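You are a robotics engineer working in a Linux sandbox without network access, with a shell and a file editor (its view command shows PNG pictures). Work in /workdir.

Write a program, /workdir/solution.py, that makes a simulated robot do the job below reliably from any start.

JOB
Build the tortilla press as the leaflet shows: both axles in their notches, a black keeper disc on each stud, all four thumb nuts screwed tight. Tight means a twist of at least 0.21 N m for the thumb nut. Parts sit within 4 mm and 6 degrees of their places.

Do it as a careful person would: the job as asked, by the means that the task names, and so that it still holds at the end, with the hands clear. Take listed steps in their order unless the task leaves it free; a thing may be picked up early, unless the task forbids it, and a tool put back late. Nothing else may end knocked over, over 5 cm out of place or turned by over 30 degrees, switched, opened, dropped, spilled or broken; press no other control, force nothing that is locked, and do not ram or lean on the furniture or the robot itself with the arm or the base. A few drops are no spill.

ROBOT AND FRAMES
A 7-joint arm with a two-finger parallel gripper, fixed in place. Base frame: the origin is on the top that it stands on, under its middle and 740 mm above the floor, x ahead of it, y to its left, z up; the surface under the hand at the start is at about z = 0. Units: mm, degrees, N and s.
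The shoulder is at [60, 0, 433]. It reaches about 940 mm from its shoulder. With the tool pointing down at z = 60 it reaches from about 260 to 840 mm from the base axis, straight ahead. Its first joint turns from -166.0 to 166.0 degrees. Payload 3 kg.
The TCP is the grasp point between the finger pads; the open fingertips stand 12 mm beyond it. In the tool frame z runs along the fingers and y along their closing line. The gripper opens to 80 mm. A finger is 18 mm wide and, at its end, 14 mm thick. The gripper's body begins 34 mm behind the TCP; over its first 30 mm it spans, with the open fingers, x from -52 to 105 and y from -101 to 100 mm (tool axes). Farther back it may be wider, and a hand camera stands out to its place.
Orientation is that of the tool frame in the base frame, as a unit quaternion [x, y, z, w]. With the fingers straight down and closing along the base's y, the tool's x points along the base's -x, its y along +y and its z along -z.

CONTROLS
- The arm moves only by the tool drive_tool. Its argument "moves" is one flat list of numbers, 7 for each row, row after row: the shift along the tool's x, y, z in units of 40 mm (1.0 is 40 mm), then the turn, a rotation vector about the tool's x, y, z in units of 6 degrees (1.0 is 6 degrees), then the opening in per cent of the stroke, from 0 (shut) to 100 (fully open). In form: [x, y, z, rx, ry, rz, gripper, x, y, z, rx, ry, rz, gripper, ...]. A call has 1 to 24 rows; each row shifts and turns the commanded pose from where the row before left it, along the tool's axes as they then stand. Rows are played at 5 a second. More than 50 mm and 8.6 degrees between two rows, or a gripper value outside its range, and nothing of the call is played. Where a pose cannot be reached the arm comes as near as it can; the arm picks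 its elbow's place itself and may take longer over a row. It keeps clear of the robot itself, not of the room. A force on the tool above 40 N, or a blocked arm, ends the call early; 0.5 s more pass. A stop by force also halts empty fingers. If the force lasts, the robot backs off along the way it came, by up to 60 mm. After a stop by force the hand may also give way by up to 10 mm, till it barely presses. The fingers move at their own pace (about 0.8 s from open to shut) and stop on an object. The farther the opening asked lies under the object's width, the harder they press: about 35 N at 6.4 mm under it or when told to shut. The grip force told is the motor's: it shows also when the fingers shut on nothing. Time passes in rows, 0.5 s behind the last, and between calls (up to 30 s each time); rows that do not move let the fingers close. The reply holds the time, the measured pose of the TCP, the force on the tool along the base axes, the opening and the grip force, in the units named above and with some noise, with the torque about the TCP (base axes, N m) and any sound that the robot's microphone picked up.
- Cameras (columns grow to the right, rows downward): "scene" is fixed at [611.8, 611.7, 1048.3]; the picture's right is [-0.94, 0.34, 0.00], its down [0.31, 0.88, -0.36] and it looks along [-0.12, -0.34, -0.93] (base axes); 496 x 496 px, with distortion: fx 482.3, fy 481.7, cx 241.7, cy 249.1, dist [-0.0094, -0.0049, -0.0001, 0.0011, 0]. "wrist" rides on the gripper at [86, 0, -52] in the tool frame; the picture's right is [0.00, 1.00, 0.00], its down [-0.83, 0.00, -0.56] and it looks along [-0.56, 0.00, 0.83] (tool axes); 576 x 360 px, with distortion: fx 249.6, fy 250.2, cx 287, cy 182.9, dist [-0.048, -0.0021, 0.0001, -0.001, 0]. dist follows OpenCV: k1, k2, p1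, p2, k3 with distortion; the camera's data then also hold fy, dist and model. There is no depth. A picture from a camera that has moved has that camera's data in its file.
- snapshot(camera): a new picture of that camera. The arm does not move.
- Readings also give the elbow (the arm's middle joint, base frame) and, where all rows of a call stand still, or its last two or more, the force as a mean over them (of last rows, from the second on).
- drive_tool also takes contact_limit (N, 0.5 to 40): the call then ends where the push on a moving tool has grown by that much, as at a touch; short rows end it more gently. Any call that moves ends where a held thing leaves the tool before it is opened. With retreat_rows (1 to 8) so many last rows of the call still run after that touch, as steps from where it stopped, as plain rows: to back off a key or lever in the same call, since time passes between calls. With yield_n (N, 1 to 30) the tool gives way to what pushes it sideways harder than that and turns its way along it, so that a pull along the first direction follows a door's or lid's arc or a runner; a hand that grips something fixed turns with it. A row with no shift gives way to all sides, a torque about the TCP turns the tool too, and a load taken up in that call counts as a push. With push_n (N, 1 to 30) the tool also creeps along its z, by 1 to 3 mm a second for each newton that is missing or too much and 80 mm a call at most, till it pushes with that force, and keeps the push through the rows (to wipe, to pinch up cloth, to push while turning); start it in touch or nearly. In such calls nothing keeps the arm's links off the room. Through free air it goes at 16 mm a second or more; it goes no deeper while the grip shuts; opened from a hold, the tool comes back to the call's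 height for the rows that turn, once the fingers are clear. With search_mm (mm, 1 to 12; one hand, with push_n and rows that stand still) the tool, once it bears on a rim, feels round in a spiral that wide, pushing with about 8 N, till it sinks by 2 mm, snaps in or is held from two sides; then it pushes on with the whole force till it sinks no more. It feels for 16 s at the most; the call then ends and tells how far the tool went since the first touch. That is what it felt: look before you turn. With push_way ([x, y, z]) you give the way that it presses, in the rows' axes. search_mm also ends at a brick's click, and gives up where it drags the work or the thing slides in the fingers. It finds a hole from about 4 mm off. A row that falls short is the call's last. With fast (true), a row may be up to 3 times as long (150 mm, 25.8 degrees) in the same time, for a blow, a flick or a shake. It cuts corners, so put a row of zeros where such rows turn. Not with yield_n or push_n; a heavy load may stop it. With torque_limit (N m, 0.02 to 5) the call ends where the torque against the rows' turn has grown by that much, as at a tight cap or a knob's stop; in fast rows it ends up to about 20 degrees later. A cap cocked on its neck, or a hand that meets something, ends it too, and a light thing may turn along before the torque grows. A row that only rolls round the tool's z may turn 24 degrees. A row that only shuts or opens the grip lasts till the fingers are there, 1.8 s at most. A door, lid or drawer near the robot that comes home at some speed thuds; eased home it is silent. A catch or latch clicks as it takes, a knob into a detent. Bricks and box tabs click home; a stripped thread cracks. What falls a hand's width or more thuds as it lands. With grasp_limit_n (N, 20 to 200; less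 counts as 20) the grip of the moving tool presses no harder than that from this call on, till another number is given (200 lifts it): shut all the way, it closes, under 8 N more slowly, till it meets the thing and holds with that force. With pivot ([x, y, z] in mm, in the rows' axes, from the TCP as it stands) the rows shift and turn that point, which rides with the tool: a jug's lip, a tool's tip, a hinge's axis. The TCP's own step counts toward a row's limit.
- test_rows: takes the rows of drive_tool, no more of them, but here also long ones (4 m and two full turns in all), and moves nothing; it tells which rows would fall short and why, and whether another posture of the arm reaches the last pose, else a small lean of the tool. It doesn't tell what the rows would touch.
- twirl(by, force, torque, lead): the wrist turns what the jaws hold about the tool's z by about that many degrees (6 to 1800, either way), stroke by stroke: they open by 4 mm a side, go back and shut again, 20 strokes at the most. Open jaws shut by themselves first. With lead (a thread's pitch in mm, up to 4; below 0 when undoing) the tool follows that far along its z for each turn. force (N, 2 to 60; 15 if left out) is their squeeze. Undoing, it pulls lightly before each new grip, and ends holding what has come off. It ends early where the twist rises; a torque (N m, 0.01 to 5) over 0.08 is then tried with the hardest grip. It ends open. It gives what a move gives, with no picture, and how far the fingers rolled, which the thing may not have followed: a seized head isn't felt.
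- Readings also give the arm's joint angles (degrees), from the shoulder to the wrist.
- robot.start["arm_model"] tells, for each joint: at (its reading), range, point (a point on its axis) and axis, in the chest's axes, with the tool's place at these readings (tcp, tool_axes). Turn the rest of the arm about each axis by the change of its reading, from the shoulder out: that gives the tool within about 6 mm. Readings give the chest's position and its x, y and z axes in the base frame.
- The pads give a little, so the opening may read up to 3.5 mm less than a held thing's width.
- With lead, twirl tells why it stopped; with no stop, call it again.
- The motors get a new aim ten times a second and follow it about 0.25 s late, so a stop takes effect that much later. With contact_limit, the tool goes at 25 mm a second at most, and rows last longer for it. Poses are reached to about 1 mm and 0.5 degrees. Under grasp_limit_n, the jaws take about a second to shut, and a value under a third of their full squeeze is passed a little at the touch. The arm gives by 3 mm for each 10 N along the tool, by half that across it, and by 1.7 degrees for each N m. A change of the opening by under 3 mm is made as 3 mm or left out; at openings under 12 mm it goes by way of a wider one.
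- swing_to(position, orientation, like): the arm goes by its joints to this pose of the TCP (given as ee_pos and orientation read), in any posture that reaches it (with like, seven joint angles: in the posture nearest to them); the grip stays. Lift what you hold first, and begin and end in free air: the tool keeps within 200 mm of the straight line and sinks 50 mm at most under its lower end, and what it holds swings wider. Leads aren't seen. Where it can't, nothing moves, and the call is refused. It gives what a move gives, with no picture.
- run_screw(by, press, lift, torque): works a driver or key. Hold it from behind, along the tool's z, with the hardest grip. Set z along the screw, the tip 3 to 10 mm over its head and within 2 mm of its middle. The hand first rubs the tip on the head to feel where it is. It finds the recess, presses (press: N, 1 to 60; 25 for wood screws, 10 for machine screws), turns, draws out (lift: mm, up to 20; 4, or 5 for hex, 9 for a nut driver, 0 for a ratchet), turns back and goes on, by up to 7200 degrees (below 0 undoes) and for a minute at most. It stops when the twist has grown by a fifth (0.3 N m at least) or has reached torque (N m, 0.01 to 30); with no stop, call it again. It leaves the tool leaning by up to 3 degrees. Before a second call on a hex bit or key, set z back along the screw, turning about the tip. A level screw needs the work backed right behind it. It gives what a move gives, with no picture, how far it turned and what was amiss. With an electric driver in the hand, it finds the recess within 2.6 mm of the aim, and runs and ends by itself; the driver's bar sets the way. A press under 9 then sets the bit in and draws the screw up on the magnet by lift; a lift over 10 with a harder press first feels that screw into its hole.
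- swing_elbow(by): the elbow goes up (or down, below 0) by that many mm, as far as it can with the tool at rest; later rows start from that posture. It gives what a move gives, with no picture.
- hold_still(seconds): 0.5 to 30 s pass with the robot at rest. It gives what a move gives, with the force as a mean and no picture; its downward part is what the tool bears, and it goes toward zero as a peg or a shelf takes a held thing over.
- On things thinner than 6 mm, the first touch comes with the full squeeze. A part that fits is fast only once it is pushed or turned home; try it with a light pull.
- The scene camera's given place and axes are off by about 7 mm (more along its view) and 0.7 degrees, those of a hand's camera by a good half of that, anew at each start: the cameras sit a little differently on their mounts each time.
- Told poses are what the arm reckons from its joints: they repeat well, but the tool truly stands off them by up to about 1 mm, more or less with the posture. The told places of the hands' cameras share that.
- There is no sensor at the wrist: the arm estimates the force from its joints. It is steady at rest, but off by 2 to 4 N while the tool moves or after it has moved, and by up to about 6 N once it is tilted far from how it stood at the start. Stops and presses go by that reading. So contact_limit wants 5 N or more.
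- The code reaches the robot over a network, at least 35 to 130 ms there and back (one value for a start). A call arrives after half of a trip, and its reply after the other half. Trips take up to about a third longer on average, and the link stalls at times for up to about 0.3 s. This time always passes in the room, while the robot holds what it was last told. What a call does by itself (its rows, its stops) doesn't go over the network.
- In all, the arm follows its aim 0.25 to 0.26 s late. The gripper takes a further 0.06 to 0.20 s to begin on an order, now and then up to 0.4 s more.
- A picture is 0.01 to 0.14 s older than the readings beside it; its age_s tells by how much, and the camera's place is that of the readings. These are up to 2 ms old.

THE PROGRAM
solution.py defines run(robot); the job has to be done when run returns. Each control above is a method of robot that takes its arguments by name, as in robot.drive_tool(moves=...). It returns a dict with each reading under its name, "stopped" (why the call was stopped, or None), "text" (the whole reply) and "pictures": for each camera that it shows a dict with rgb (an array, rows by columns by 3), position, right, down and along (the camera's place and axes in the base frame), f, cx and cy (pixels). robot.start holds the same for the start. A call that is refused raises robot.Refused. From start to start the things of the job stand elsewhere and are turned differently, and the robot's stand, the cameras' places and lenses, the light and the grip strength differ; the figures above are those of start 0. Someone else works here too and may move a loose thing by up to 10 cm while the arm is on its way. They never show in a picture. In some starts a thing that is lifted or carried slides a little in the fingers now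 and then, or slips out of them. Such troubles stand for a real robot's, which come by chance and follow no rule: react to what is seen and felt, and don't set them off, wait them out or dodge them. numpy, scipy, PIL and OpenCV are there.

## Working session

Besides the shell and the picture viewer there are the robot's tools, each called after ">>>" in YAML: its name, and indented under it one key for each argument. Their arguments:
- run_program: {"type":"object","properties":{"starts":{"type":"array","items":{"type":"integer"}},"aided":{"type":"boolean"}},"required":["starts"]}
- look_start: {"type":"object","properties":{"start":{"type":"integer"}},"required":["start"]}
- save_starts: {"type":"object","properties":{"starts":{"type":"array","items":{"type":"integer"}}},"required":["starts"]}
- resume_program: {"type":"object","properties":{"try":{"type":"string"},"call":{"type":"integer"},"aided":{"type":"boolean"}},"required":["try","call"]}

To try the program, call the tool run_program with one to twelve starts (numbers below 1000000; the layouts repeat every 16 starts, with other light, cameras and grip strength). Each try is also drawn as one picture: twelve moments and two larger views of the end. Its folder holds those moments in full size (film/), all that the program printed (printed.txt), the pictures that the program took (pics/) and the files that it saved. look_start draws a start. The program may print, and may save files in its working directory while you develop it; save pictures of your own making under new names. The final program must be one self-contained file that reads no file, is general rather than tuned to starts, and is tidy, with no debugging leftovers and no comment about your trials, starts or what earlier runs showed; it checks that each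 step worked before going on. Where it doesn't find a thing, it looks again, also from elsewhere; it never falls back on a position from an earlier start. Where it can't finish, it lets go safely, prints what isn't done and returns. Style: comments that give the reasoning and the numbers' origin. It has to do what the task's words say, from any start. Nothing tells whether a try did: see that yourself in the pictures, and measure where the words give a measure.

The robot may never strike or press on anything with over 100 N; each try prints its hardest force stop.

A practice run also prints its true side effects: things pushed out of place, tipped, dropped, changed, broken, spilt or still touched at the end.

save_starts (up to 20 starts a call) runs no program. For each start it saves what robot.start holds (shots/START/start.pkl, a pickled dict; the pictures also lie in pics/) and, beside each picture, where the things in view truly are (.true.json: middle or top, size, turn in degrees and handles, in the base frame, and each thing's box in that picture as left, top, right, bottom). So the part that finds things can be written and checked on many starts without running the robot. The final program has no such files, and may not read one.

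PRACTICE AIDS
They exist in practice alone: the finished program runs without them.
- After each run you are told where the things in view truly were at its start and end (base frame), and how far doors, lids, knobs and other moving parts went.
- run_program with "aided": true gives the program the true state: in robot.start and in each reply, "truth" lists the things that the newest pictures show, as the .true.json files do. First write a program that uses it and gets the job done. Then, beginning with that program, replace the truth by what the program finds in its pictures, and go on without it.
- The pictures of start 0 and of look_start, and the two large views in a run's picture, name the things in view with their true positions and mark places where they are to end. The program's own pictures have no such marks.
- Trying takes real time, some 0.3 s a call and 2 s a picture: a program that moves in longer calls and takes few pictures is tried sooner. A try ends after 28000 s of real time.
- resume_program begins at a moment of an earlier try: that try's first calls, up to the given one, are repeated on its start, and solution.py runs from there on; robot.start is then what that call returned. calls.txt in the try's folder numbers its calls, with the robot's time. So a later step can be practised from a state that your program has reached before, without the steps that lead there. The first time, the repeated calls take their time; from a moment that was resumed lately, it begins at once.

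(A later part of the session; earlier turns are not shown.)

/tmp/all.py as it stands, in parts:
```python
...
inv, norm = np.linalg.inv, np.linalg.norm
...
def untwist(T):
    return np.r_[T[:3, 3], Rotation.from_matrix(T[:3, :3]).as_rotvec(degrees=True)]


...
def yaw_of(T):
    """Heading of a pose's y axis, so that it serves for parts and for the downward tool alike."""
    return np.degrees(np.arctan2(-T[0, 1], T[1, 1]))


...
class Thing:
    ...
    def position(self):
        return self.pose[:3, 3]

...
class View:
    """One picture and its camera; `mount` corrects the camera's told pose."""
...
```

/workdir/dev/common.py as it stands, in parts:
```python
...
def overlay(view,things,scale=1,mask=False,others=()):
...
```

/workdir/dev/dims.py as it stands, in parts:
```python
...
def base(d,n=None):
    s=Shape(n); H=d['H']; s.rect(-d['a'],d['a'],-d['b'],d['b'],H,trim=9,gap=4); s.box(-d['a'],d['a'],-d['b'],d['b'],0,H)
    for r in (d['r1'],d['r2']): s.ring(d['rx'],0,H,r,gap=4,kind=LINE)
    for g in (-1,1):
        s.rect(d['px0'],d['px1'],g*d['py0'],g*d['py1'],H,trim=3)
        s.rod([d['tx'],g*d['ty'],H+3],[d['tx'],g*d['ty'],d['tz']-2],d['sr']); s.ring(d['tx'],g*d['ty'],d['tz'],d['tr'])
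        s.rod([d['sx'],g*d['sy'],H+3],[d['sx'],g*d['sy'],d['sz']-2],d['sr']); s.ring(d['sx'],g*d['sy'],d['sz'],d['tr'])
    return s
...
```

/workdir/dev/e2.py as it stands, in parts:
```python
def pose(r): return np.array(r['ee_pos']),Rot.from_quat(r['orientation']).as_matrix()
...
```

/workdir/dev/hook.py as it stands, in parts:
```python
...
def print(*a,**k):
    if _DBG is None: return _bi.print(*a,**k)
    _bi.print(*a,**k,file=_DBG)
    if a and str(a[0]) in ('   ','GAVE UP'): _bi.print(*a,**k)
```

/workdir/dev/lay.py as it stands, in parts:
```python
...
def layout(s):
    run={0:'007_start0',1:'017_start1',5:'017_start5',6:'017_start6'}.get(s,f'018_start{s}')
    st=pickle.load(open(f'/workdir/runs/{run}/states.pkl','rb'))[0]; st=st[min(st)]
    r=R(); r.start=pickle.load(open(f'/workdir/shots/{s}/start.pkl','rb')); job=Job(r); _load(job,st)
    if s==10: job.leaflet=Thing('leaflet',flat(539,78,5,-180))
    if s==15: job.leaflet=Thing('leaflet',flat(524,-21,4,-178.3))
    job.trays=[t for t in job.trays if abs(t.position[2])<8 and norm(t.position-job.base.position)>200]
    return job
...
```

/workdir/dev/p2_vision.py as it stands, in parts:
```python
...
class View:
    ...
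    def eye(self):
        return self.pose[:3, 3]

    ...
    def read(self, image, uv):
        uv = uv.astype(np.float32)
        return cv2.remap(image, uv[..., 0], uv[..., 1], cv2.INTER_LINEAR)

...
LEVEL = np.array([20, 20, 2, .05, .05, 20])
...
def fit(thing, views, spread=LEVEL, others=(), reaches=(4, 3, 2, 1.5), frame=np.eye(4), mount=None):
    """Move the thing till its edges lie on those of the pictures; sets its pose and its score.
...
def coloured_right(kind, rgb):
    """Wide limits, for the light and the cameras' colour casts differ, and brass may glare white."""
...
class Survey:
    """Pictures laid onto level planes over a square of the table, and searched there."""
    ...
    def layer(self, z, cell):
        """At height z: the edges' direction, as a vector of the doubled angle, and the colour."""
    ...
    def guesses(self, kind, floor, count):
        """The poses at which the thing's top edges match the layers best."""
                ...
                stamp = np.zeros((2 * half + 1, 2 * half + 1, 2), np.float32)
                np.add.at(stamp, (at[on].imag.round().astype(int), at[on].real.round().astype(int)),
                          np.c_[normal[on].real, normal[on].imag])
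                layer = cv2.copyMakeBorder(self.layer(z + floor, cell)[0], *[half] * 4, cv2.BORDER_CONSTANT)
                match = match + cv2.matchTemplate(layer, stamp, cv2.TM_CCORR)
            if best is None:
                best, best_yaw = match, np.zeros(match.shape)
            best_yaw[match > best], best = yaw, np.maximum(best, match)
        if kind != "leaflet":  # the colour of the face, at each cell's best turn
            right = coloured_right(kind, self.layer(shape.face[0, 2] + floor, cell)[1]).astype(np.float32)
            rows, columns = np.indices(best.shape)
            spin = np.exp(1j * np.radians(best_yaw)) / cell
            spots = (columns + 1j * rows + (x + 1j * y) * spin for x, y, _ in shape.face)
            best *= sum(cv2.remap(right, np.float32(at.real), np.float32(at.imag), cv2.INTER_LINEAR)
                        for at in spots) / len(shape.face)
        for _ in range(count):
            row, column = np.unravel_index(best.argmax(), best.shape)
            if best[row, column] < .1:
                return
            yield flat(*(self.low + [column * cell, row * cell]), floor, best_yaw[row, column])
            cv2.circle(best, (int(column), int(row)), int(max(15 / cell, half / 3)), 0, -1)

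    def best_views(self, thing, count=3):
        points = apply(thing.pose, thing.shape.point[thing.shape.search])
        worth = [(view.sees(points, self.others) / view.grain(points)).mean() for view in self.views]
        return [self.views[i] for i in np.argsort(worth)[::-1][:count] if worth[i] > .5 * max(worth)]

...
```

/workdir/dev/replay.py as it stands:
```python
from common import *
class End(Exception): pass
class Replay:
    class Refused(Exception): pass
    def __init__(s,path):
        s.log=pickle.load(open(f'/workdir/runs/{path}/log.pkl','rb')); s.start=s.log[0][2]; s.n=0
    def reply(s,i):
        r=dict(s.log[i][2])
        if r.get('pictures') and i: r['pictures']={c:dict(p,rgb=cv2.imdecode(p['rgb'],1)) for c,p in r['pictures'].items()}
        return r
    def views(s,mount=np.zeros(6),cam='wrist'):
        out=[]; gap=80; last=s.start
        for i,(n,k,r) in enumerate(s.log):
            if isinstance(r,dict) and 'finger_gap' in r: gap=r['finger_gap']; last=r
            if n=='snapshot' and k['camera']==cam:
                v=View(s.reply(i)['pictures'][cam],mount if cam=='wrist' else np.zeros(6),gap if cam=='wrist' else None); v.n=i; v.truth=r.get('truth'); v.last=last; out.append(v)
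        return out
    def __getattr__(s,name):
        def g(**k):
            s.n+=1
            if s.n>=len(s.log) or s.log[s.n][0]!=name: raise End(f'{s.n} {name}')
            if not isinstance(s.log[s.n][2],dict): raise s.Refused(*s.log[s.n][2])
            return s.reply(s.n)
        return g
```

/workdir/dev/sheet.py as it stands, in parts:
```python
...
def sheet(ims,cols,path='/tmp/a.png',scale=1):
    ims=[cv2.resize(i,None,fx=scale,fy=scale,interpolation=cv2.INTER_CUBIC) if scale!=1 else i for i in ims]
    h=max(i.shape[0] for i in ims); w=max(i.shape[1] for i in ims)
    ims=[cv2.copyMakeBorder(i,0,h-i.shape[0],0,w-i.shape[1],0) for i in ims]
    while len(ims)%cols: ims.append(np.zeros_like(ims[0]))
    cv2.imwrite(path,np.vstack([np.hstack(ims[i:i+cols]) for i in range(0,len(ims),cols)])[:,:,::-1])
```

```bash
cd /workdir/dev; for f in build.py hook.py e3.py e4.py lay.py f1.py f2.py dbg.py replay.py common.py sheet.py; do echo "#### $f"; cat $f; done; ls /workdir /workdir/runs
```

```text
#### build.py
import sys,glob,pickle
src=''.join(open(f).read() for f in sorted(glob.glob('/workdir/dev/p[0-9]_*.py')))
st,n0,model=None,0,{}
if len(sys.argv)>2:
    states,am,cp=pickle.load(open(f'/workdir/runs/{sys.argv[2]}/states.pkl','rb')); n0=int(sys.argv[3]); st=states[n0]; model={'arm_model':am,'chest position':cp}
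src+=f'\n_STATE={st!r}\n_N0={n0}\n_MODEL={model!r}\n'.replace('np.float64','float')+open('/workdir/dev/hook.py').read()+open('/workdir/dev/'+sys.argv[1]).read()
open('/workdir/solution.py','w').write(src)
#### hook.py
import pickle as _pk, time as _tm
class _Rec:
    def __init__(s,robot): s._r=robot; s.start=dict(robot.start,**_MODEL); _fill(s,robot); s.Refused=robot.Refused; s.log=[('start',{},robot.start)]; s.n=_N0; s.states={}
    def __getattr__(s,name):
        f=getattr(s._r,name)
        def g(**k):
            try: r=f(**k)
            except s.Refused as e:
                s.log.append((name,k,e.args)); raise
            s.n+=1; q=dict(r)
            if q.get('pictures'): q['pictures']={c:dict(p,rgb=cv2.imencode('.png',p['rgb'])[1]) for c,p in q['pictures'].items()}
            s.log.append((name,k,q))
            if r.get('stopped') and not s.__dict__.get('quiet'): print(f'   [{s.n}] {name} stopped:',r['stopped'][:90])
            return r
        return g
    def save(s): _pk.dump(s.log,open('log.pkl','wb')); _pk.dump((s.states,s.start['arm_model'],s.start['chest position']),open('states.pkl','wb'))
np.set_printoptions(suppress=True,precision=1,linewidth=160)
def _dump(job):
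    f=lambda t: None if t is None else (t.kind,t.pose.tolist(),t.score)
    a=job.arm
    return dict(base=f(job.base),leaflet=f(job.leaflet),trays=[f(t) for t in job.trays],loose=[f(t) for t in job.loose],built=[f(p.thing) for p in job.places],
        mount=a.mount.tolist(),bias=np.median(a.biases,0).tolist(),opening=a.opening,held=f(a.held),grip=None if a.grip is None else a.grip.tolist())
def _load(job,d):
    f=lambda t: None if t is None else Thing(t[0],np.array(t[1]),t[2])
    job.base,job.leaflet,job.trays,job.loose=f(d['base']),f(d['leaflet']),[f(t) for t in d['trays']],[f(t) for t in d['loose']]
    for p,t in zip(job.places,d['built']): p.thing=f(t)
    a=job.arm; a.biases=[np.array(d.get('bias',[-.7,0,0]))]*9; a.note(a.reply); a.mount=np.array(d['mount']); a.opening=d['opening']; a.held=f(d['held']); a.grip=None if d['grip'] is None else np.array(d['grip'])
def _mark(job):
    r=job.robot; r.states[r.n]=_dump(job); print(f'[{r.n}]',end=' ')

def _fill(s,robot):
    if _STATE:
        if 'ee_pos' not in s.start: s.start.update(robot.hold_still(seconds=.5))
        if not s.start.get('pictures',{}).get('wrist'): s.start['pictures']=robot.snapshot(camera='wrist')['pictures']
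import builtins as _bi
_DBG=open('debug.txt','w',buffering=1) if '_STATE' in globals() else None
def print(*a,**k):
    if _DBG is None: return _bi.print(*a,**k)
    _bi.print(*a,**k,file=_DBG)
    if a and str(a[0]) in ('   ','GAVE UP'): _bi.print(*a,**k)
#### e3.py
def run(robot):
    rec=_Rec(robot)
    try:
        job=Job(rec); job.survey(); _mark(job)
        print('mount',np.round(job.arm.mount,1).tolist(),'missing',{k:job.missing(k) for k in PARTS if job.missing(k)},'trays',len(job.trays),'leaflet',job.leaflet and round(job.leaflet.score,2))
    finally: rec.save()
#### e4.py
def run(robot):
    rec=_Rec(robot); rec.quiet=True
    try:
        job=Job(rec)
        if _STATE: _load(job,_STATE)
        else: job.survey()
        job.build()
    except Trouble as e: print('GAVE UP',e)
    finally: rec.save()
#### lay.py
from common import *
exec(open('/workdir/dev/hook.py').read().split("def _dump")[1].join(['def _dump','']).split('def _mark')[0])
class R: pass
def layout(s):
    run={0:'007_start0',1:'017_start1',5:'017_start5',6:'017_start6'}.get(s,f'018_start{s}')
    st=pickle.load(open(f'/workdir/runs/{run}/states.pkl','rb'))[0]; st=st[min(st)]
    r=R(); r.start=pickle.load(open(f'/workdir/shots/{s}/start.pkl','rb')); job=Job(r); _load(job,st)
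    if s==10: job.leaflet=Thing('leaflet',flat(539,78,5,-180))
    if s==15: job.leaflet=Thing('leaflet',flat(524,-21,4,-178.3))
    job.trays=[t for t in job.trays if abs(t.position[2])<8 and norm(t.position-job.base.position)>200]
    return job
def draw(job,k=.42,extra=()):
    im=np.full((int(760*k),int(1200*k),3),255,np.uint8)
    T=inv(flat(*job.trays[0].position[:2],0,0)); a=polar(job.base.position)[1]
    rot=0 if a>0 else (45 if a>-40 else 90)
    f=lambda p:((apply(flat(yaw=rot),p)[...,:2]*[1,-1]+[130,640])*k).round().astype(np.int32)
    for t in job.things()+list(extra):
        c={'tray':(200,200,200),'stand':(150,150,255),'leaflet':(150,220,150),'base':(230,170,90),'plate':(230,140,0),'yoke':(120,60,20),'post':(120,60,20),'lever':(220,0,0),'disc':(0,0,0),'nut':(200,180,0)}[t.kind]
        for b in t.corners(): cv2.polylines(im,[cv2.convexHull(f(b))],True,c,1)
    for r in (230,782): cv2.circle(im,tuple(f(SHOULDER).tolist()),int(r*k),(255,0,255),1)
    return im
if __name__=='__main__':
    ims=[]
    for s in range(16):
        job=layout(s); im=draw(job); cv2.putText(im,str(s),(5,20),0,.7,(0,0,0),2); ims.append(im)
        tr=truth(s); err=[]
        for t in job.loose+[job.base]:
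            o=min((o for o in tr if o.kind==t.kind),key=lambda o:norm(o.position-t.position))
            d=t.position-o.position; a=0 if t.shape.drum else wrap(yaw_of(t.pose)-yaw_of(o.pose))
            if t.kind=='yoke': a=wrap(2*a)/2
            if norm(d[:2])>2.5 or abs(d[2])>2.5 or abs(a)>2.5: err.append((t.kind,d.round(1).tolist(),round(a),round(t.score,2)))
        print(s,len(job.loose),err)
    sheet(ims,3)
#### f1.py
from lay import *
for s in map(int,sys.argv[1:]):
    job=layout(s); out=[]; t0=time.time()
    for t in job.loose:
        if tilt_of(t.pose)<5 or t.kind=='lever': t.pose=flat(*t.position[:2],job.floor(t.position[None])[0],yaw_of(t.pose))
    for place in job.places:
        cands=[t for t in job.loose if t.kind==place.kind]
        plans=[p for t in cands for p in [job.plan_for(t,place)] if p]
        if not plans:
            out.append(f'**{place.kind} none {[t.position.round().astype(int).tolist() for t in cands]}**')
            if cands: job.loose.remove(cands[0])
        else:
            p=min(plans,key=lambda p:p.cost); job.loose.remove(p.thing)
            c=Body(p.opening).clearance(p.tool(),job.things())
            out.append(f'{place.kind}{p.cost:.0f}'+(f'(c{c:.0f})' if c<6 else '')+''.join(f'{n}{v:.0f}' for n,v in zip('tsw',(tilt_of(p.grasp.pose),*untwist(inv(p.grasp.pose)@p.grasp.coming)[[3,5]])) if abs(v)>1)+('L' if p.grasp.width>45 else ''))
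        place.thing=Thing(place.kind,job.base.pose@place.poses[0])
    print(s,' '.join(out),'%.0fs'%(time.time()-t0),flush=True)
#### f2.py
from lay import *
job=layout(4); th=min((t for t in job.loose if t.kind=='post'),key=lambda t:norm(t.position[:2]-(276,105)))
print(job.leaflet.position,yaw_of(job.leaflet.pose))
out=[]
for g in GRASPS['post']:
    tool=th.pose@g.coming; b=body_at(round(g.span+6))
    cl=min((round(b.clearance(tool,[o]),1),o.kind) for o in job.things(th))
    if cl[0]>-6:
        P=apply(tool,b.points); w=b.points[job.leaflet.distance(P).argmin()]
        out.append((cl,g.width,round(roll_of(tool)),lean_of(tool).round().tolist(),untwist(inv(g.pose)@g.coming)[3:].round().tolist(),job.arm.kinematics.solve(tool) is not None,job.arm.kinematics.solve(raised(tool,25)) is not None,job.arm.reaches(raised(tool,25),job.things()),w.round().tolist()))
for o in sorted(out,key=lambda o:-o[0][0])[:22]: print(o)
from dbg import *
R=Replay('019_start0'); V=R.views(); base=Thing('base',flat(525,264,0,-178)); m=fit(base,V[:4],np.array([20,20,.2,.02,.02,20]),(),(6,5,4,3,2,1.5,1.5),mount=np.zeros(6)); V=R.views(m)[:4]; c=base.position
S=Survey(V,c[:2]-600,c[:2]+600,[Thing('stand',np.eye(4)),base])
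print([(x.position.round().tolist(),round(yaw_of(x.pose)),round(x.score,2)) for x in S.find('leaflet',60,0.,(8,5,3,2,1.5))[:3]])
t=layout(0).leaflet; print(t.position,t.score); bv=S.best_views(t); fit(t,bv,LEVEL,S.others,(8,5,3,2,1.5)); print(t.position,t.score,[v.colour(t) for v in bv])
#### dbg.py
from lay import *
from replay import Replay
from lay import _load
class Run:
    def __init__(s,name):
        s.name=name; s.R=Replay(name); s.states,am,cp=pickle.load(open(f'/workdir/runs/{name}/states.pkl','rb'))
        s.mount=np.array(s.states[max(s.states)]['mount']); s.V={v.n:v for v in s.R.views(s.mount)}
        s.start=dict(s.R.start,arm_model=am); s.start['chest position']=cp
    def job(s,n,after=False):
        k=min([m for m in s.states if m>=n] or [max(s.states)]) if after else max(m for m in s.states if m<=n)
        r=R(); r.start=s.start; job=Job(r); _load(job,s.states[k]); return job
    def calls(s,a,b):
        for i in range(a,b):
            n,k,r=s.R.log[i]
            if n=='snapshot': print(i,'look'); continue
            print(i,n,len(k.get('moves',[]))//7,{x:y for x,y in k.items() if x not in('moves','push_way','like','orientation','position')},r['ee_pos'],r['finger_gap'],r['force'],(r['stopped'] or '')[:70])
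#### replay.py
from common import *
class End(Exception): pass
class Replay:
    class Refused(Exception): pass
        s.log=pickle.load(open(f'/workdir/runs/{path}/log.pkl','rb')); s.start=s.log[0][2]; s.n=0
    def reply(s,i):
        r=dict(s.log[i][2])
        if r.get('pictures') and i: r['pictures']={c:dict(p,rgb=cv2.imdecode(p['rgb'],1)) for c,p in r['pictures'].items()}
        return r
    def views(s,mount=np.zeros(6),cam='wrist'):
        out=[]; gap=80; last=s.start
        for i,(n,k,r) in enumerate(s.log):
            if isinstance(r,dict) and 'finger_gap' in r: gap=r['finger_gap']; last=r
            if n=='snapshot' and k['camera']==cam:
                v=View(s.reply(i)['pictures'][cam],mount if cam=='wrist' else np.zeros(6),gap if cam=='wrist' else None); v.n=i; v.truth=r.get('truth'); v.last=last; out.append(v)
        return out
    def __getattr__(s,name):
        def g(**k):
            s.n+=1
            if s.n>=len(s.log) or s.log[s.n][0]!=name: raise End(f'{s.n} {name}')
            if not isinstance(s.log[s.n][2],dict): raise s.Refused(*s.log[s.n][2])
            return s.reply(s.n)
        return g
#### common.py
import sys,os,pickle,json,glob,time
sys.path.insert(0,'/workdir/dev')
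from sheet import *
open('/tmp/all.py','w').write(''.join(open(f).read() for f in sorted(glob.glob('/workdir/dev/p[0-9]_*.py'))))
exec(compile(open('/tmp/all.py').read(),'/tmp/all.py','exec'))
np.set_printoptions(suppress=True,precision=1,linewidth=160)
def truth(s):
    th=json.load(open(f'/workdir/shots/{s}/pics/000_scene.true.json'))['things']+json.load(open(f'/workdir/shots/{s}/pics/000_wrist.true.json'))['things']
    out=[]
    for t in th:
        k=t['name'].split()[-1]
        if k in SHAPES and not any(o.kind==k and norm(o.position[:2]-t['centre'][:2])<1 for o in out): out.append(Thing(k,flat(*t['centre'][:2],t['foot_top_z'][0],t['yaw'])))
    return out
def overlay(view,things,scale=1,mask=False,others=()):
    im=cv2.resize(view.rgb,None,fx=scale,fy=scale,interpolation=cv2.INTER_CUBIC)
    if mask:
        m=cv2.resize(view.free,None,fx=scale,fy=scale,interpolation=0); cv2.drawContours(im,cv2.findContours(m,cv2.RETR_LIST,1)[0],-1,(255,0,255),1)
    for t in things:
        i,uv,n,st=view.edges(t,[o for o in list(things)+list(others) if o is not t],1.5)
        p=view.project(apply(t.pose,t.shape.outline(apply(inv(t.pose),view.eye))[0][i]))
        for u,q,w in zip(p,uv,st): cv2.circle(im,tuple(np.round((u+.5)*scale-.5).astype(int)),int(scale>2.5),(0,255,255) if w>.3 and norm(u-q)<.8 else (255,0,0),-1)
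    return im
#### sheet.py
import cv2,numpy as np
def sheet(ims,cols,path='/tmp/a.png',scale=1):
    ims=[cv2.resize(i,None,fx=scale,fy=scale,interpolation=cv2.INTER_CUBIC) if scale!=1 else i for i in ims]
    h=max(i.shape[0] for i in ims); w=max(i.shape[1] for i in ims)
    ims=[cv2.copyMakeBorder(i,0,h-i.shape[0],0,w-i.shape[1],0) for i in ims]
    while len(ims)%cols: ims.append(np.zeros_like(ims[0]))
    cv2.imwrite(path,np.vstack([np.hstack(ims[i:i+cols]) for i in range(0,len(ims),cols)])[:,:,::-1])
/workdir:
dev
pics
runs
shots
solution.py
start0

/workdir/runs:
002_start8
003_start0
004_start12
005_start13
006_start0
007_start0
008_start0
009_start0
010_start0
011_start0
012_start0
013_start0
014_start0
015_start0
016_start0
017_start1
017_start2
017_start3
017_start4
017_start5
017_start6
017_start7
017_start8
018_start10
018_start11
018_start12
018_start13
018_start14
018_start15
018_start2
018_start3
018_start4
018_start7
018_start8
018_start9
019_start0
019_start1
019_start2
019_start5
```

View /workdir/start0/pics/000_scene.png

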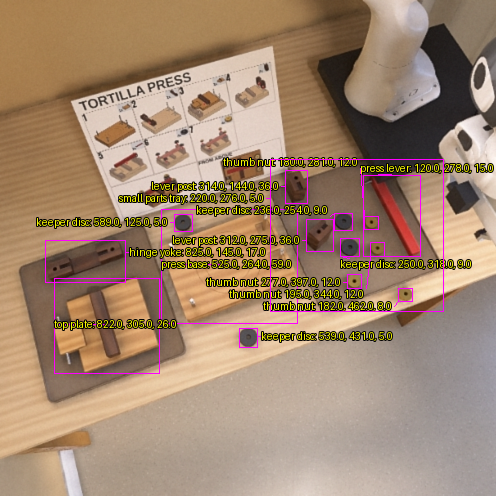

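```bash
cd /workdir/dev; ls ../shots; cat > g1.py <<'E'
from lay import *
ims=[]
for s in range(16):
    st=pickle.load(open(f'/workdir/shots/{s}/start.pkl','rb')); job=layout(s)
    v=View(st['pictures']['scene']); ims.append(overlay(v,[job.leaflet],.75))
    print(s,job.leaflet.position.round(),round(yaw_of(job.leaflet.pose)),'base',job.base.position.round(),round(yaw_of(job.base.pose)),'rel',untwist(inv(job.leaflet.pose)@job.base.pose)[:2].round())
sheet(ims,4)
E
python g1.py
```

```text
0
1
10
11
12
13
14
15
2
3
4
5
6
7
8
9
0 [511. -14.   2.] 179 base [525. 265.  -0.] -178 rel [  -8. -279.]
1 [559.  57.   4.] 172 base [520. 380.   0.] 179 rel [  84. -315.]
2 [491. -49.   4.] 175 base [529. 271.   0.] -177 rel [  -8. -323.]
3 [471.  23.   3.] -174 base [536. 329.   0.] 180 rel [ -98. -298.]
4 [528.  33.   4.] 179 base [484. 335.   0.] -179 rel [  50. -301.]
5 [537. -46.   4.] -177 base [524. 279.  -0.] 179 rel [  -3. -325.]
6 [494.   5.   4.] -175 base [479. 314.  -0.] -174 rel [ -14. -309.]
7 [  92. -388.    3.] 90 base [ 377. -430.    0.] 90 rel [ -42. -285.]
8 [454.  14.   4.] -178 base [519. 334.   0.] 86 rel [ -78. -317.]
9 [499. -36.   4.] -177 base [520. 274.   0.] -180 rel [ -36. -309.]
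10 [539.  78.   5.] -180 base [537. 394.  -0.] 176 rel [   2. -316.]
11 [502.  89.   4.] 179 base [480. 376.   1.] -180 rel [  25. -287.]
12 [435.  29.   4.] 180 base [494. 332.  -0.] -179 rel [ -58. -303.]
13 [447.   7.   4.] 172 base [431. 336.   0.] -175 rel [  60. -325.]
14 [ 365. -434.    4.] 132 base [ 627. -187.   -0.] -135 rel [   9. -360.]
15 [524. -21.   4.] -178 base [543. 289.   0.] 180 rel [ -28. -309.]
```

View /tmp/a.png

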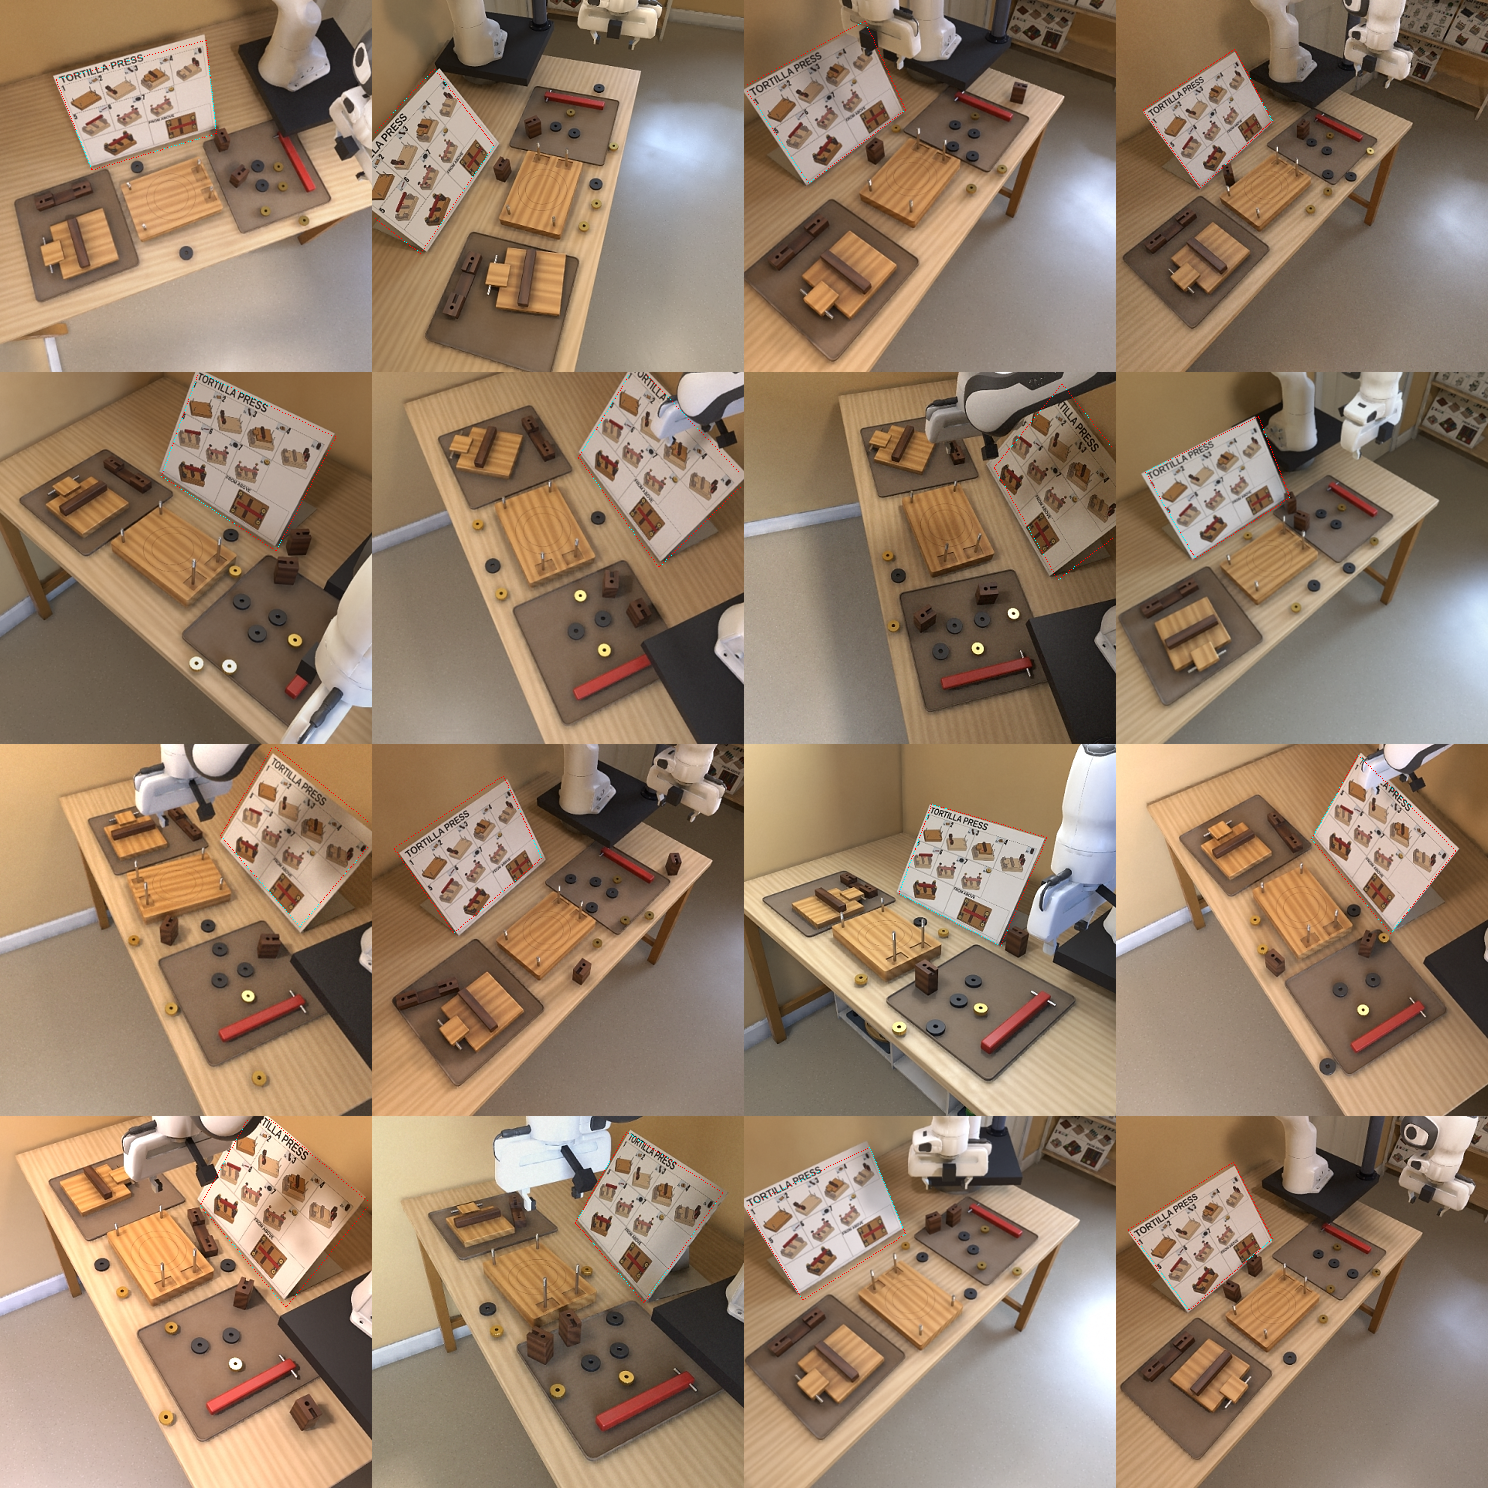

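```bash
cd /workdir/dev; python - <<'E'
s=open('p2_vision.py').read()
old=s[s.index('        if kind != "leaflet":  # the colour of the face'):s.index('        for _ in range(count):\n            row, column')]
new='''        rows, columns = np.indices(best.shape)
        spin, share = np.exp(1j * np.radians(best_yaw)) / cell, 0
        for z in np.unique(shape.face[:, 2]):   # the look of the face, at each cell's best turn
            edges, colour = self.layer(z + floor, cell)
            right = coloured_right(kind, colour).astype(np.float32)
            if kind == "leaflet":   # its print tells it from the floor, which is as pale
                right *= np.minimum(cv2.blur(norm(edges, axis=2), (9, 9)) / .15, 1)
            for x, y, _ in shape.face[shape.face[:, 2] == z]:
                at = columns + 1j * rows + (x + 1j * y) * spin
                share += cv2.remap(right, np.float32(at.real), np.float32(at.imag), cv2.INTER_LINEAR) / len(shape.face)
        best *= share
'''
s=s.replace(old,new).replace('if best[row, column] < .1:','if best[row, column] < (.03 if kind == "leaflet" else .1):')
open('p2_vision.py','w').write(s)
E
cat > g2.py <<'E'
from dbg import *
for run in sys.argv[1:]:
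    s=int(run.split('start')[1]); L=layout(s); R_=Replay(run); V=R_.views()[:4]; base=Thing('base',L.base.pose.copy())
    m=fit(base,V,np.array([20,20,.2,.02,.02,20]),(),(6,5,4,3,2,1.5,1.5),mount=np.zeros(6)); c=base.position; t0=time.time()
    S=Survey(V,c[:2]-600,c[:2]+600,[Thing('stand',np.eye(4)),base]); out=[]
    for k,p in enumerate(S.guesses('leaflet',0.,20)):
        t=Thing('leaflet',p); fit(t,S.best_views(t),LEVEL,S.others,(8,5,3,2,1.5)); d=norm(untwist(inv(L.leaflet.pose)@t.pose))
        out.append((k,round(d),round(t.score,2)))
    print(run,'true',[o for o in out if o[1]<15][:3],'false',sorted([o for o in out if o[1]>=15],key=lambda o:-o[2])[:2],len(out),'%.0fs'%(time.time()-t0),flush=True)
E
python g2.py 019_start0 019_start1 019_start2 019_start5 017_start6 018_start3 018_start4 018_start7 018_start8 018_start9 018_start10 018_start11 018_start12 018_start13 018_start14 018_start15
```

```text
019_start0 true [(0, 5, 0.95)] false [(8, 98, 0.44), (14, 663, 0.38)] 20 3s
019_start1 true [(0, 1, 0.96)] false [(6, 109, 0.65), (16, 660, 0.55)] 20 2s
019_start2 true [(0, 0, 0.95)] false [(5, 80, 0.52), (16, 158, 0.51)] 20 3s
019_start5 true [(0, 1, 0.95)] false [(9, 667, 0.56), (12, 75, 0.55)] 20 3s
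017_start6 true [(3, 0, 0.95)] false [(6, 675, 0.53), (16, 668, 0.52)] 20 3s
018_start3 true [(0, 0, 0.92)] false [(8, 83, 0.5), (7, 107, 0.47)] 20 3s
018_start4 true [(0, 0, 0.95)] false [(11, 79, 0.49), (17, 626, 0.47)] 20 3s
018_start7 true [(0, 0, 0.91)] false [(4, 63, 0.49), (14, 80, 0.42)] 20 3s
018_start8 true [(0, 0, 0.95)] false [(15, 649, 0.5), (7, 505, 0.44)] 20 2s
018_start9 true [(3, 0, 0.95)] false [(8, 564, 0.52), (12, 107, 0.52)] 20 4s
018_start10 true [(3, 3, 0.95)] false [(18, 104, 0.55), (19, 82, 0.48)] 20 3s
018_start11 true [(0, 1, 0.94)] false [(11, 413, 0.45), (15, 86, 0.45)] 20 3s
018_start12 true [(0, 0, 0.94)] false [(17, 78, 0.54), (13, 500, 0.48)] 20 3s
018_start13 true [(0, 0, 0.94)] false [(15, 108, 0.63), (7, 94, 0.49)] 20 3s
018_start14 true [(5, 0, 0.95)] false [(17, 107, 0.6), (2, 446, 0.43)] 20 3s
018_start15 true [(5, 0, 0.91)] false [(11, 636, 0.55), (8, 518, 0.48)] 20 2s
```

```bash
cd /workdir/runs; for r in 019_start0 019_start1 019_start2 019_start5; do stat -c '%w | %y %n' $r/debug.txt $r/log.pkl; ls $r/pics | wc -l; tail -1 $r/calls.txt | cut -c1-100; done; ls -la --time-style=full-iso 019_start1 019_start1/pics | head -24; du -sh /workdir/runs; df -h /workdir | tail -1
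```

```text
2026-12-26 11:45:30.238987477 +0000 | 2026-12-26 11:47:26.786993048 +0000 019_start0/debug.txt
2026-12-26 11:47:26.786993048 +0000 | 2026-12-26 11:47:26.793641123 +0000 019_start0/log.pkl
34
41 98.7 s snapshot
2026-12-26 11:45:30.198987475 +0000 | 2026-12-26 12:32:43.653951554 +0000 019_start1/debug.txt
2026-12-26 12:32:48.157596265 +0000 | 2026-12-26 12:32:48.167123147 +0000 019_start1/log.pkl
206
432 1604.7 s drive_tool
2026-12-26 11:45:29.570987445 +0000 | 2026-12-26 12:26:44.091749186 +0000 019_start2/debug.txt
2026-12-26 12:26:49.379645225 +0000 | 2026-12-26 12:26:49.395105996 +0000 019_start2/log.pkl
230
491 1464.5 s drive_tool
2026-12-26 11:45:24.906987222 +0000 | 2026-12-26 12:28:20.347382427 +0000 019_start5/debug.txt
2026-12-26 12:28:25.675823847 +0000 | 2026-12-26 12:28:25.695110600 +0000 019_start5/log.pkl
254
527 1530.9 s drive_tool
019_start1:
total 33752
drwxr-xr-x  4 agent agent     4096 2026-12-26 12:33:35.903125430 +0000 .
drwxr-xr-x 41 agent agent     4096 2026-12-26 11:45:29.190987427 +0000 ..
-rw-r--r--  1 agent agent     9599 1970-01-01 00:00:00.000000000 +0000 calls.txt
-rw-r--r--  1 agent agent    12450 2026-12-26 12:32:43.653951554 +0000 debug.txt
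drwxr-xr-x  2 agent agent     4096 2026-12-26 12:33:35.823125426 +0000 film
-rw-r--r--  1 agent agent  1241828 1970-01-01 00:00:00.000000000 +0000 film.png
-rw-r--r--  1 agent agent 33091738 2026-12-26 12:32:48.167123147 +0000 log.pkl
drwxr-xr-x  2 agent agent    12288 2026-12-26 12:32:24.049008601 +0000 pics
-rw-r--r--  1 agent agent        0 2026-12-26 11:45:29.729462114 +0000 printed.txt
-rw-r--r--  1 agent agent    74525 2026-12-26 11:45:29.198522303 +0000 solution.py
-rw-r--r--  1 agent agent    86990 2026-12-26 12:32:48.171123148 +0000 states.pkl

019_start1/pics:
total 32548
drwxr-xr-x 2 agent agent  12288 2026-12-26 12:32:24.049008601 +0000 .
drwxr-xr-x 4 agent agent   4096 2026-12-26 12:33:35.903125430 +0000 ..
-rw-r--r-- 1 agent agent    276 1970-01-01 00:00:00.000000000 +0000 000_scene.json
-rw-r--r-- 1 agent agent 343182 1970-01-01 00:00:00.000000000 +0000 000_scene.png
-rw-r--r-- 1 agent agent    271 1970-01-01 00:00:00.000000000 +0000 000_wrist.json
-rw-r--r-- 1 agent agent 326056 1970-01-01 00:00:00.000000000 +0000 000_wrist.png
-rw-r--r-- 1 agent agent    276 1970-01-01 00:00:00.000000000 +0000 003_scene.json
-rw-r--r-- 1 agent agent 342259 1970-01-01 00:00:00.000000000 +0000 003_scene.png
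678M	/workdir/runs
/dev/vda        252G  2.1G   80G   3% /
```

```bash
cd /workdir/runs; cut -c1-210 019_start5/debug.txt | head -120
```

```text
  untangled [45.0, -36.0, -0.0, 161.0, 0.0, 55.0, -105.0]
hinge yoke
[31]   plan yoke cost 7.9 open 63 [0.0, 58.0, 22.0, 0.0, 0.0, 180.0] [0.0, 0.0, 0.0]
  take [837.0, 154.5, 3.6] 90.7 score 0.87 tilt 0.1
  gap 52.7 43.5 [-0.3, -0.8, 0.7, 0.3, 0.2, 0.1]
  grip [-0.1, -0.1, 0.4, -0.4, -0.0, 0.0] 0.83 0.83 52.7
  grip [0.1, 0.2, -0.1, -0.1, 0.2, -0.1] 0.78 0.79 52.7
  base [0.1, 0.0, 0.3, -0.0, 0.0, 0.0] 0.85
  grip [0.1, -0.0, -0.1, 0.0, 0.0, 0.1] 0.82 0.82 52.7
[44]   lowered [0.0, -0.6, 0.2, -0.0, -0.4, 0.2] h -0.2 [-0.6, -0.4, 1.1]
  placed [-0.1, 0.9, -0.4, 0.1, -0.5, -0.1] 0.88
top plate
[50]   plan plate cost 17.8 open 48 [8.0, 0.0, 47.0, 16.0, 16.0, -89.0] [25.0, 0.0, -0.0]
    from near by, the plate calls for another grasp
[53]   plan plate cost 20.6 open 48 [8.0, -24.0, 46.0, 8.0, 8.0, -90.0] [25.0, 0.0, -0.0]
  take [860.4, 318.1, 4.1] -127.7 score 0.68 tilt 0.1
  gap 28.8 44.4 [-0.5, -0.2, -1.6, -0.5, 0.2, 0.2]
  grip [-3.8, 0.7, 4.1, 3.7, -3.2, 2.3] 0.26 0.40 26.5
  grip [2.5, -0.6, 2.8, -2.4, -6.4, -1.9] 0.30 0.39 25.4
  base [-0.1, 0.1, -0.2, -0.0, -0.0, 0.0] 0.73
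  grip [2.1, -0.3, -3.8, -2.0, 0.2, -0.6] 0.35 0.40 25.4
  grip [5.0, -0.1, -0.3, -1.8, -5.7, -1.3] 0.36 0.41 25.4
  grip [2.7, 0.2, -5.7, -1.7, -0.5, -0.6] 0.35 0.41 25.4
[84]   lowered [8.7, -0.6, -19.8, -1.4, -0.3, -0.7] h 21.6 [0.1, -1.7, -3.5]
  felt stopped in row 1: it sank and bears again, or is held from two sides; the commanded pose is now the measured one [6.5, -0.4, -12.0, -4.3, 0.1, -1.6]
  grip [-2.7, -1.7, 4.6, -0.6, 0.5, -1.9] 0.25 0.33 25.4
  grip [0.1, 0.1, -1.1, -1.2, 0.4, -0.6] 0.34 0.41 25.4
  base [-0.1, 0.1, -0.1, -0.0, 0.0, -0.0] 0.74
  grip [1.6, 0.1, -1.8, -1.8, 0.1, -0.7] 0.40 0.46 25.4
  grip [-2.5, 0.1, -2.5, -2.0, -0.3, -0.8] 0.32 0.43 25.6
  grip [0.1, 0.0, -0.1, -1.8, 0.2, -0.4] 0.27 0.44 25.6
[112]   lowered [6.1, -4.7, -22.7, -1.5, -0.3, -0.5] h 23.6 [0.7, 0.8, 2.1]
  felt stopped in row 1: it sank and bears again, or is held from two sides; the commanded pose is now the measured one [5.3, -1.9, -15.1, -6.6, 2.8, -3.1]
  grip [1.3, -0.4, 5.4, 1.4, -3.2, 0.6] 0.27 0.41 25.6
    the plate is held so that it can't be put in place
[116]   grip [-0.7, 0.0, -0.2, -0.0, 0.1, -0.1] 0.37 0.29 25.6
  lowered [6.6, -1.7, -11.5, 0.2, -0.6, -0.0] h 13.3 [-2.5, 0.0, 0.4]
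  plan plate cost 2.6 open 36 [8.0, 0.0, 35.0, 8.0, 8.0, -90.0] [0.0, -0.0, 0.0]
    the plate is not where it was
[125] [126]   plan plate cost 2.6 open 36 [8.0, 0.0, 35.0, 8.0, 8.0, -90.0] [0.0, -0.0, 0.0]
  take [757.6, 269.1, 3.9] 0.1 score 0.67 tilt 0.1
  gap 25.8 43.6 [-0.5, 0.1, 0.0, 0.0, 0.2, 0.1]
  grip [0.0, -0.0, 0.5, -0.4, -0.1, -0.1] 0.84 0.84 25.8
  grip [0.0, 0.1, -0.0, -0.0, -0.0, 0.1] 0.74 0.73 25.8
  base [-0.0, -0.2, -0.0, -0.0, 0.0, 0.0] 0.84
  grip [0.0, 0.0, 0.0, 0.1, -0.0, -0.0] 0.77 0.77 25.8
[140]   lowered [1.6, -0.1, 0.6, -0.3, -0.1, -0.2] h -0.3 [0.7, -1.7, -3.1]
  placed [0.4, 1.0, -0.7, -0.2, -0.8, 0.3] 0.92
lever post 1
[145]   plan post cost 3.2 open 42 [0.0, 2.0, 57.0, 0.0, 0.0, 90.0] [0.0, 0.0, 0.0]
  take [313.7, 195.1, 4.0] 60.1 score 0.81 tilt 0.0
  gap 31.7 43.7 [-0.2, -0.3, -0.7, -0.3, 0.1, -0.1]
  grip [-0.7, -0.3, 0.1, 0.2, 0.3, 0.1] 0.67 0.67 31.7
  grip [0.6, 0.4, 0.1, 0.3, -0.7, -0.4] 0.83 0.83 31.7
  base [-0.0, -0.1, -0.4, -0.0, -0.0, -0.1] 0.80
  grip [0.0, -0.0, -0.0, 0.0, -0.0, 0.0] 0.79 0.79 31.7
[161]   lowered [0.4, 0.5, -4.3, -0.1, -0.2, 0.1] h 4.3 [0.6, -0.7, -0.6]
  rocked [0.4, 0.4, -0.1, 0.2, -0.4, -0.1] [2.7, -0.3, 5.2]
  placed [-0.1, -0.9, 0.8, -0.5, -0.1, -0.2] 0.77
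lever post 2
[168]   plan post cost 6.6 open 42 [0.0, 2.0, 57.0, -8.0, -8.0, -90.0] [0.0, 0.0, 0.0]
  take [220.7, 171.1, 4.0] -89.8 score 0.77 tilt 0.0
  gap 31.7 43.8 [1.0, -0.4, -0.0, -0.0, 0.0, -0.4]
  grip [-0.6, -0.3, 0.1, -0.2, 0.1, 0.5] 0.83 0.84 31.7
  grip [0.6, 0.4, -0.1, -0.1, -0.4, -0.9] 0.70 0.72 31.7
  base [0.1, 0.2, 0.2, 0.0, -0.0, 0.0] 0.76
  grip [0.1, 0.0, -0.1, -0.1, 0.0, -0.2] 0.69 0.69 31.7
[181]   lowered [-1.1, -0.7, -4.3, 0.0, 0.0, 0.0] h 4.4 [-0.5, -1.1, 1.0]
  rocked [-1.1, -0.7, -4.2, 0.0, -0.2, 0.0] [0.2, -0.6, 0.6]
  rocked [-0.1, -0.3, -0.5, -0.0, -0.1, 0.2] [-1.4, -2.1, 1.4]
  placed [-0.8, -0.8, -0.6, 0.1, 0.6, -0.8] 0.79
press lever
[189]   plan lever cost 6.8 open 35 [-50.0, 0.0, 14.0, 0.0, 0.0, 0.0] [0.0, 0.0, 0.0]
  take [120.4, 277.9, 3.9] -89.9 score 0.88 tilt 0.0
  gap 24.8 43.8 [0.1, -0.2, 0.4, 0.4, -0.2, 0.1]
  grip [-0.8, -0.2, 1.3, 0.0, 0.1, 0.1] 0.84 0.84 24.8
  grip [-0.0, 0.5, 0.6, -0.2, 1.0, -0.5] 0.82 0.82 24.8
  base [-0.1, -0.0, 0.2, -0.0, -0.0, -0.0] 0.73
  grip [0.0, -0.1, -0.3, -0.1, -0.4, 0.1] 0.84 0.84 24.8
  grip [-0.0, 0.0, 0.1, -0.1, 0.2, -0.1] 0.84 0.84 24.8
  grip [-0.0, 0.0, -0.0, -0.1, -0.1, 0.0] 0.84 0.84 24.8
[220]   lowered [-0.0, 0.1, 1.7, -0.1, 0.1, 0.1] h -1.7 [-1.3, -0.5, 2.9]
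  placed [0.4, -0.4, -1.2, 0.2, -0.2, -0.3] 0.91
keeper disc on short stud 1
[226]   plan disc cost 4.1 open 50 [0.0, 0.0, 13.0, 0.0, 0.0, 30.0] [0.0, 0.0, -0.0]
  take [249.8, 318.0, 3.9] 0.2 score 0.69 tilt 0.0
  gap 38.9 43.6 [-0.6, -0.1, 0.0, -0.1, -0.1, 0.1]
  grip [-1.9, 0.3, 1.2, 0.4, -1.0, 0.0] 0.52 0.53 38.9
  grip [0.4, 0.1, -0.1, 0.1, -0.2, -0.0] 0.54 0.54 38.9
  base [-0.4, 0.1, 0.1, -0.0, 0.0, 0.1] 0.59
  grip [0.3, -0.1, -0.2, -0.0, 0.0, 0.0] 0.56 0.57 38.9
[240]   lowered [-0.3, 0.0, 0.6, 0.0, 0.2, 0.0] h -0.6 [-0.1, 0.3, 0.8]
  placed [-0.9, -0.9, 0.4, 0.0, 1.9, 0.0] 0.71
keeper disc on short stud 2
[245]   plan disc cost 4.2 open 50 [0.0, 0.0, 13.0, 0.0, 0.0, 60.0] [0.0, 0.0, 0.0]
  take [250.1, 245.9, 4.0] 0.2 score 0.64 tilt 0.0
  gap 39.1 43.6 [-1.0, -0.1, 0.1, 0.3, -0.1, 0.1]
  grip [-1.1, 0.2, 1.2, -0.0, -1.2, 0.0] 0.60 0.60 39.1
  grip [-0.6, 0.0, 0.3, -0.1, 0.1, -0.0] 0.53 0.50 38.9
  base [0.2, 0.5, 0.1, 0.0, -0.0, 0.2] 0.63
  grip [0.3, -0.2, -0.6, -0.2, 1.2, 0.0] 0.53 0.52 38.9
  grip [-0.1, 0.0, 0.1, -0.0, -0.1, -0.0] 0.51 0.53 38.9
[261]   lowered [-0.5, -0.1, -18.6, 0.0, -0.1, -0.0] h 18.6 [-0.5, -0.5, -0.7]
  felt stopped in row 1: it sank and bears again, or is held from two sides; the commanded pose is now the measured one [0.3, 0.9, 1.0, 0.0, -0.1, -0.0]
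  placed [-1.2, -1.1, 0.3, -1.3, 0.8, -0.0] 0.66
keeper disc on tall stud 1
[267]   plan disc cost 3.2 open 50 [0.0, 0.0, 13.0, 0.0, 0.0, -60.0] [0.0, 0.0, -0.0]
  take [497.4, 434.4, -0.0] 0.1 score 0.69 tilt 0.0
  gap 38.2 44.2 [0.5, 0.0, -0.3, -0.5, 0.0, 0.1]
  grip [-2.6, -0.0, 1.8, 0.2, -1.8, 0.0] 0.56 0.56 38.2
  grip [-0.1, 0.0, 0.1, -0.0, 0.0, -0.0] 0.56 0.56 38.2
  base [0.3, -0.6, 0.1, -0.0, 0.0, -0.2] 0.51
  grip [-0.2, -0.1, 0.1, -0.1, 0.1, 0.0] 0.57 0.55 38.2
[284]   lowered [-0.5, 0.2, -17.5, -0.1, -0.4, 0.1] h 17.5 [1.7, 1.6, 1.2]
  rocked [-1.4, -0.3, 1.5, -0.0, -0.3, 0.1] [1.8, 2.4, 1.7]
  placed [-0.9, 0.9, -0.3, 1.8, -0.2, -0.0] 0.81
keeper disc on tall stud 2
[290]   plan disc cost 7.6 open 50 [0.0, 0.0, 15.0, 5.0, 9.0, -60.0] [-0.0, 0.0, -0.0]
  take [511.4, 120.4, 0.0] -0.1 score 0.65 tilt 0.0
  gap 38.2 43.8 [0.1, -0.2, -0.3, -0.3, -0.0, -0.0]
```

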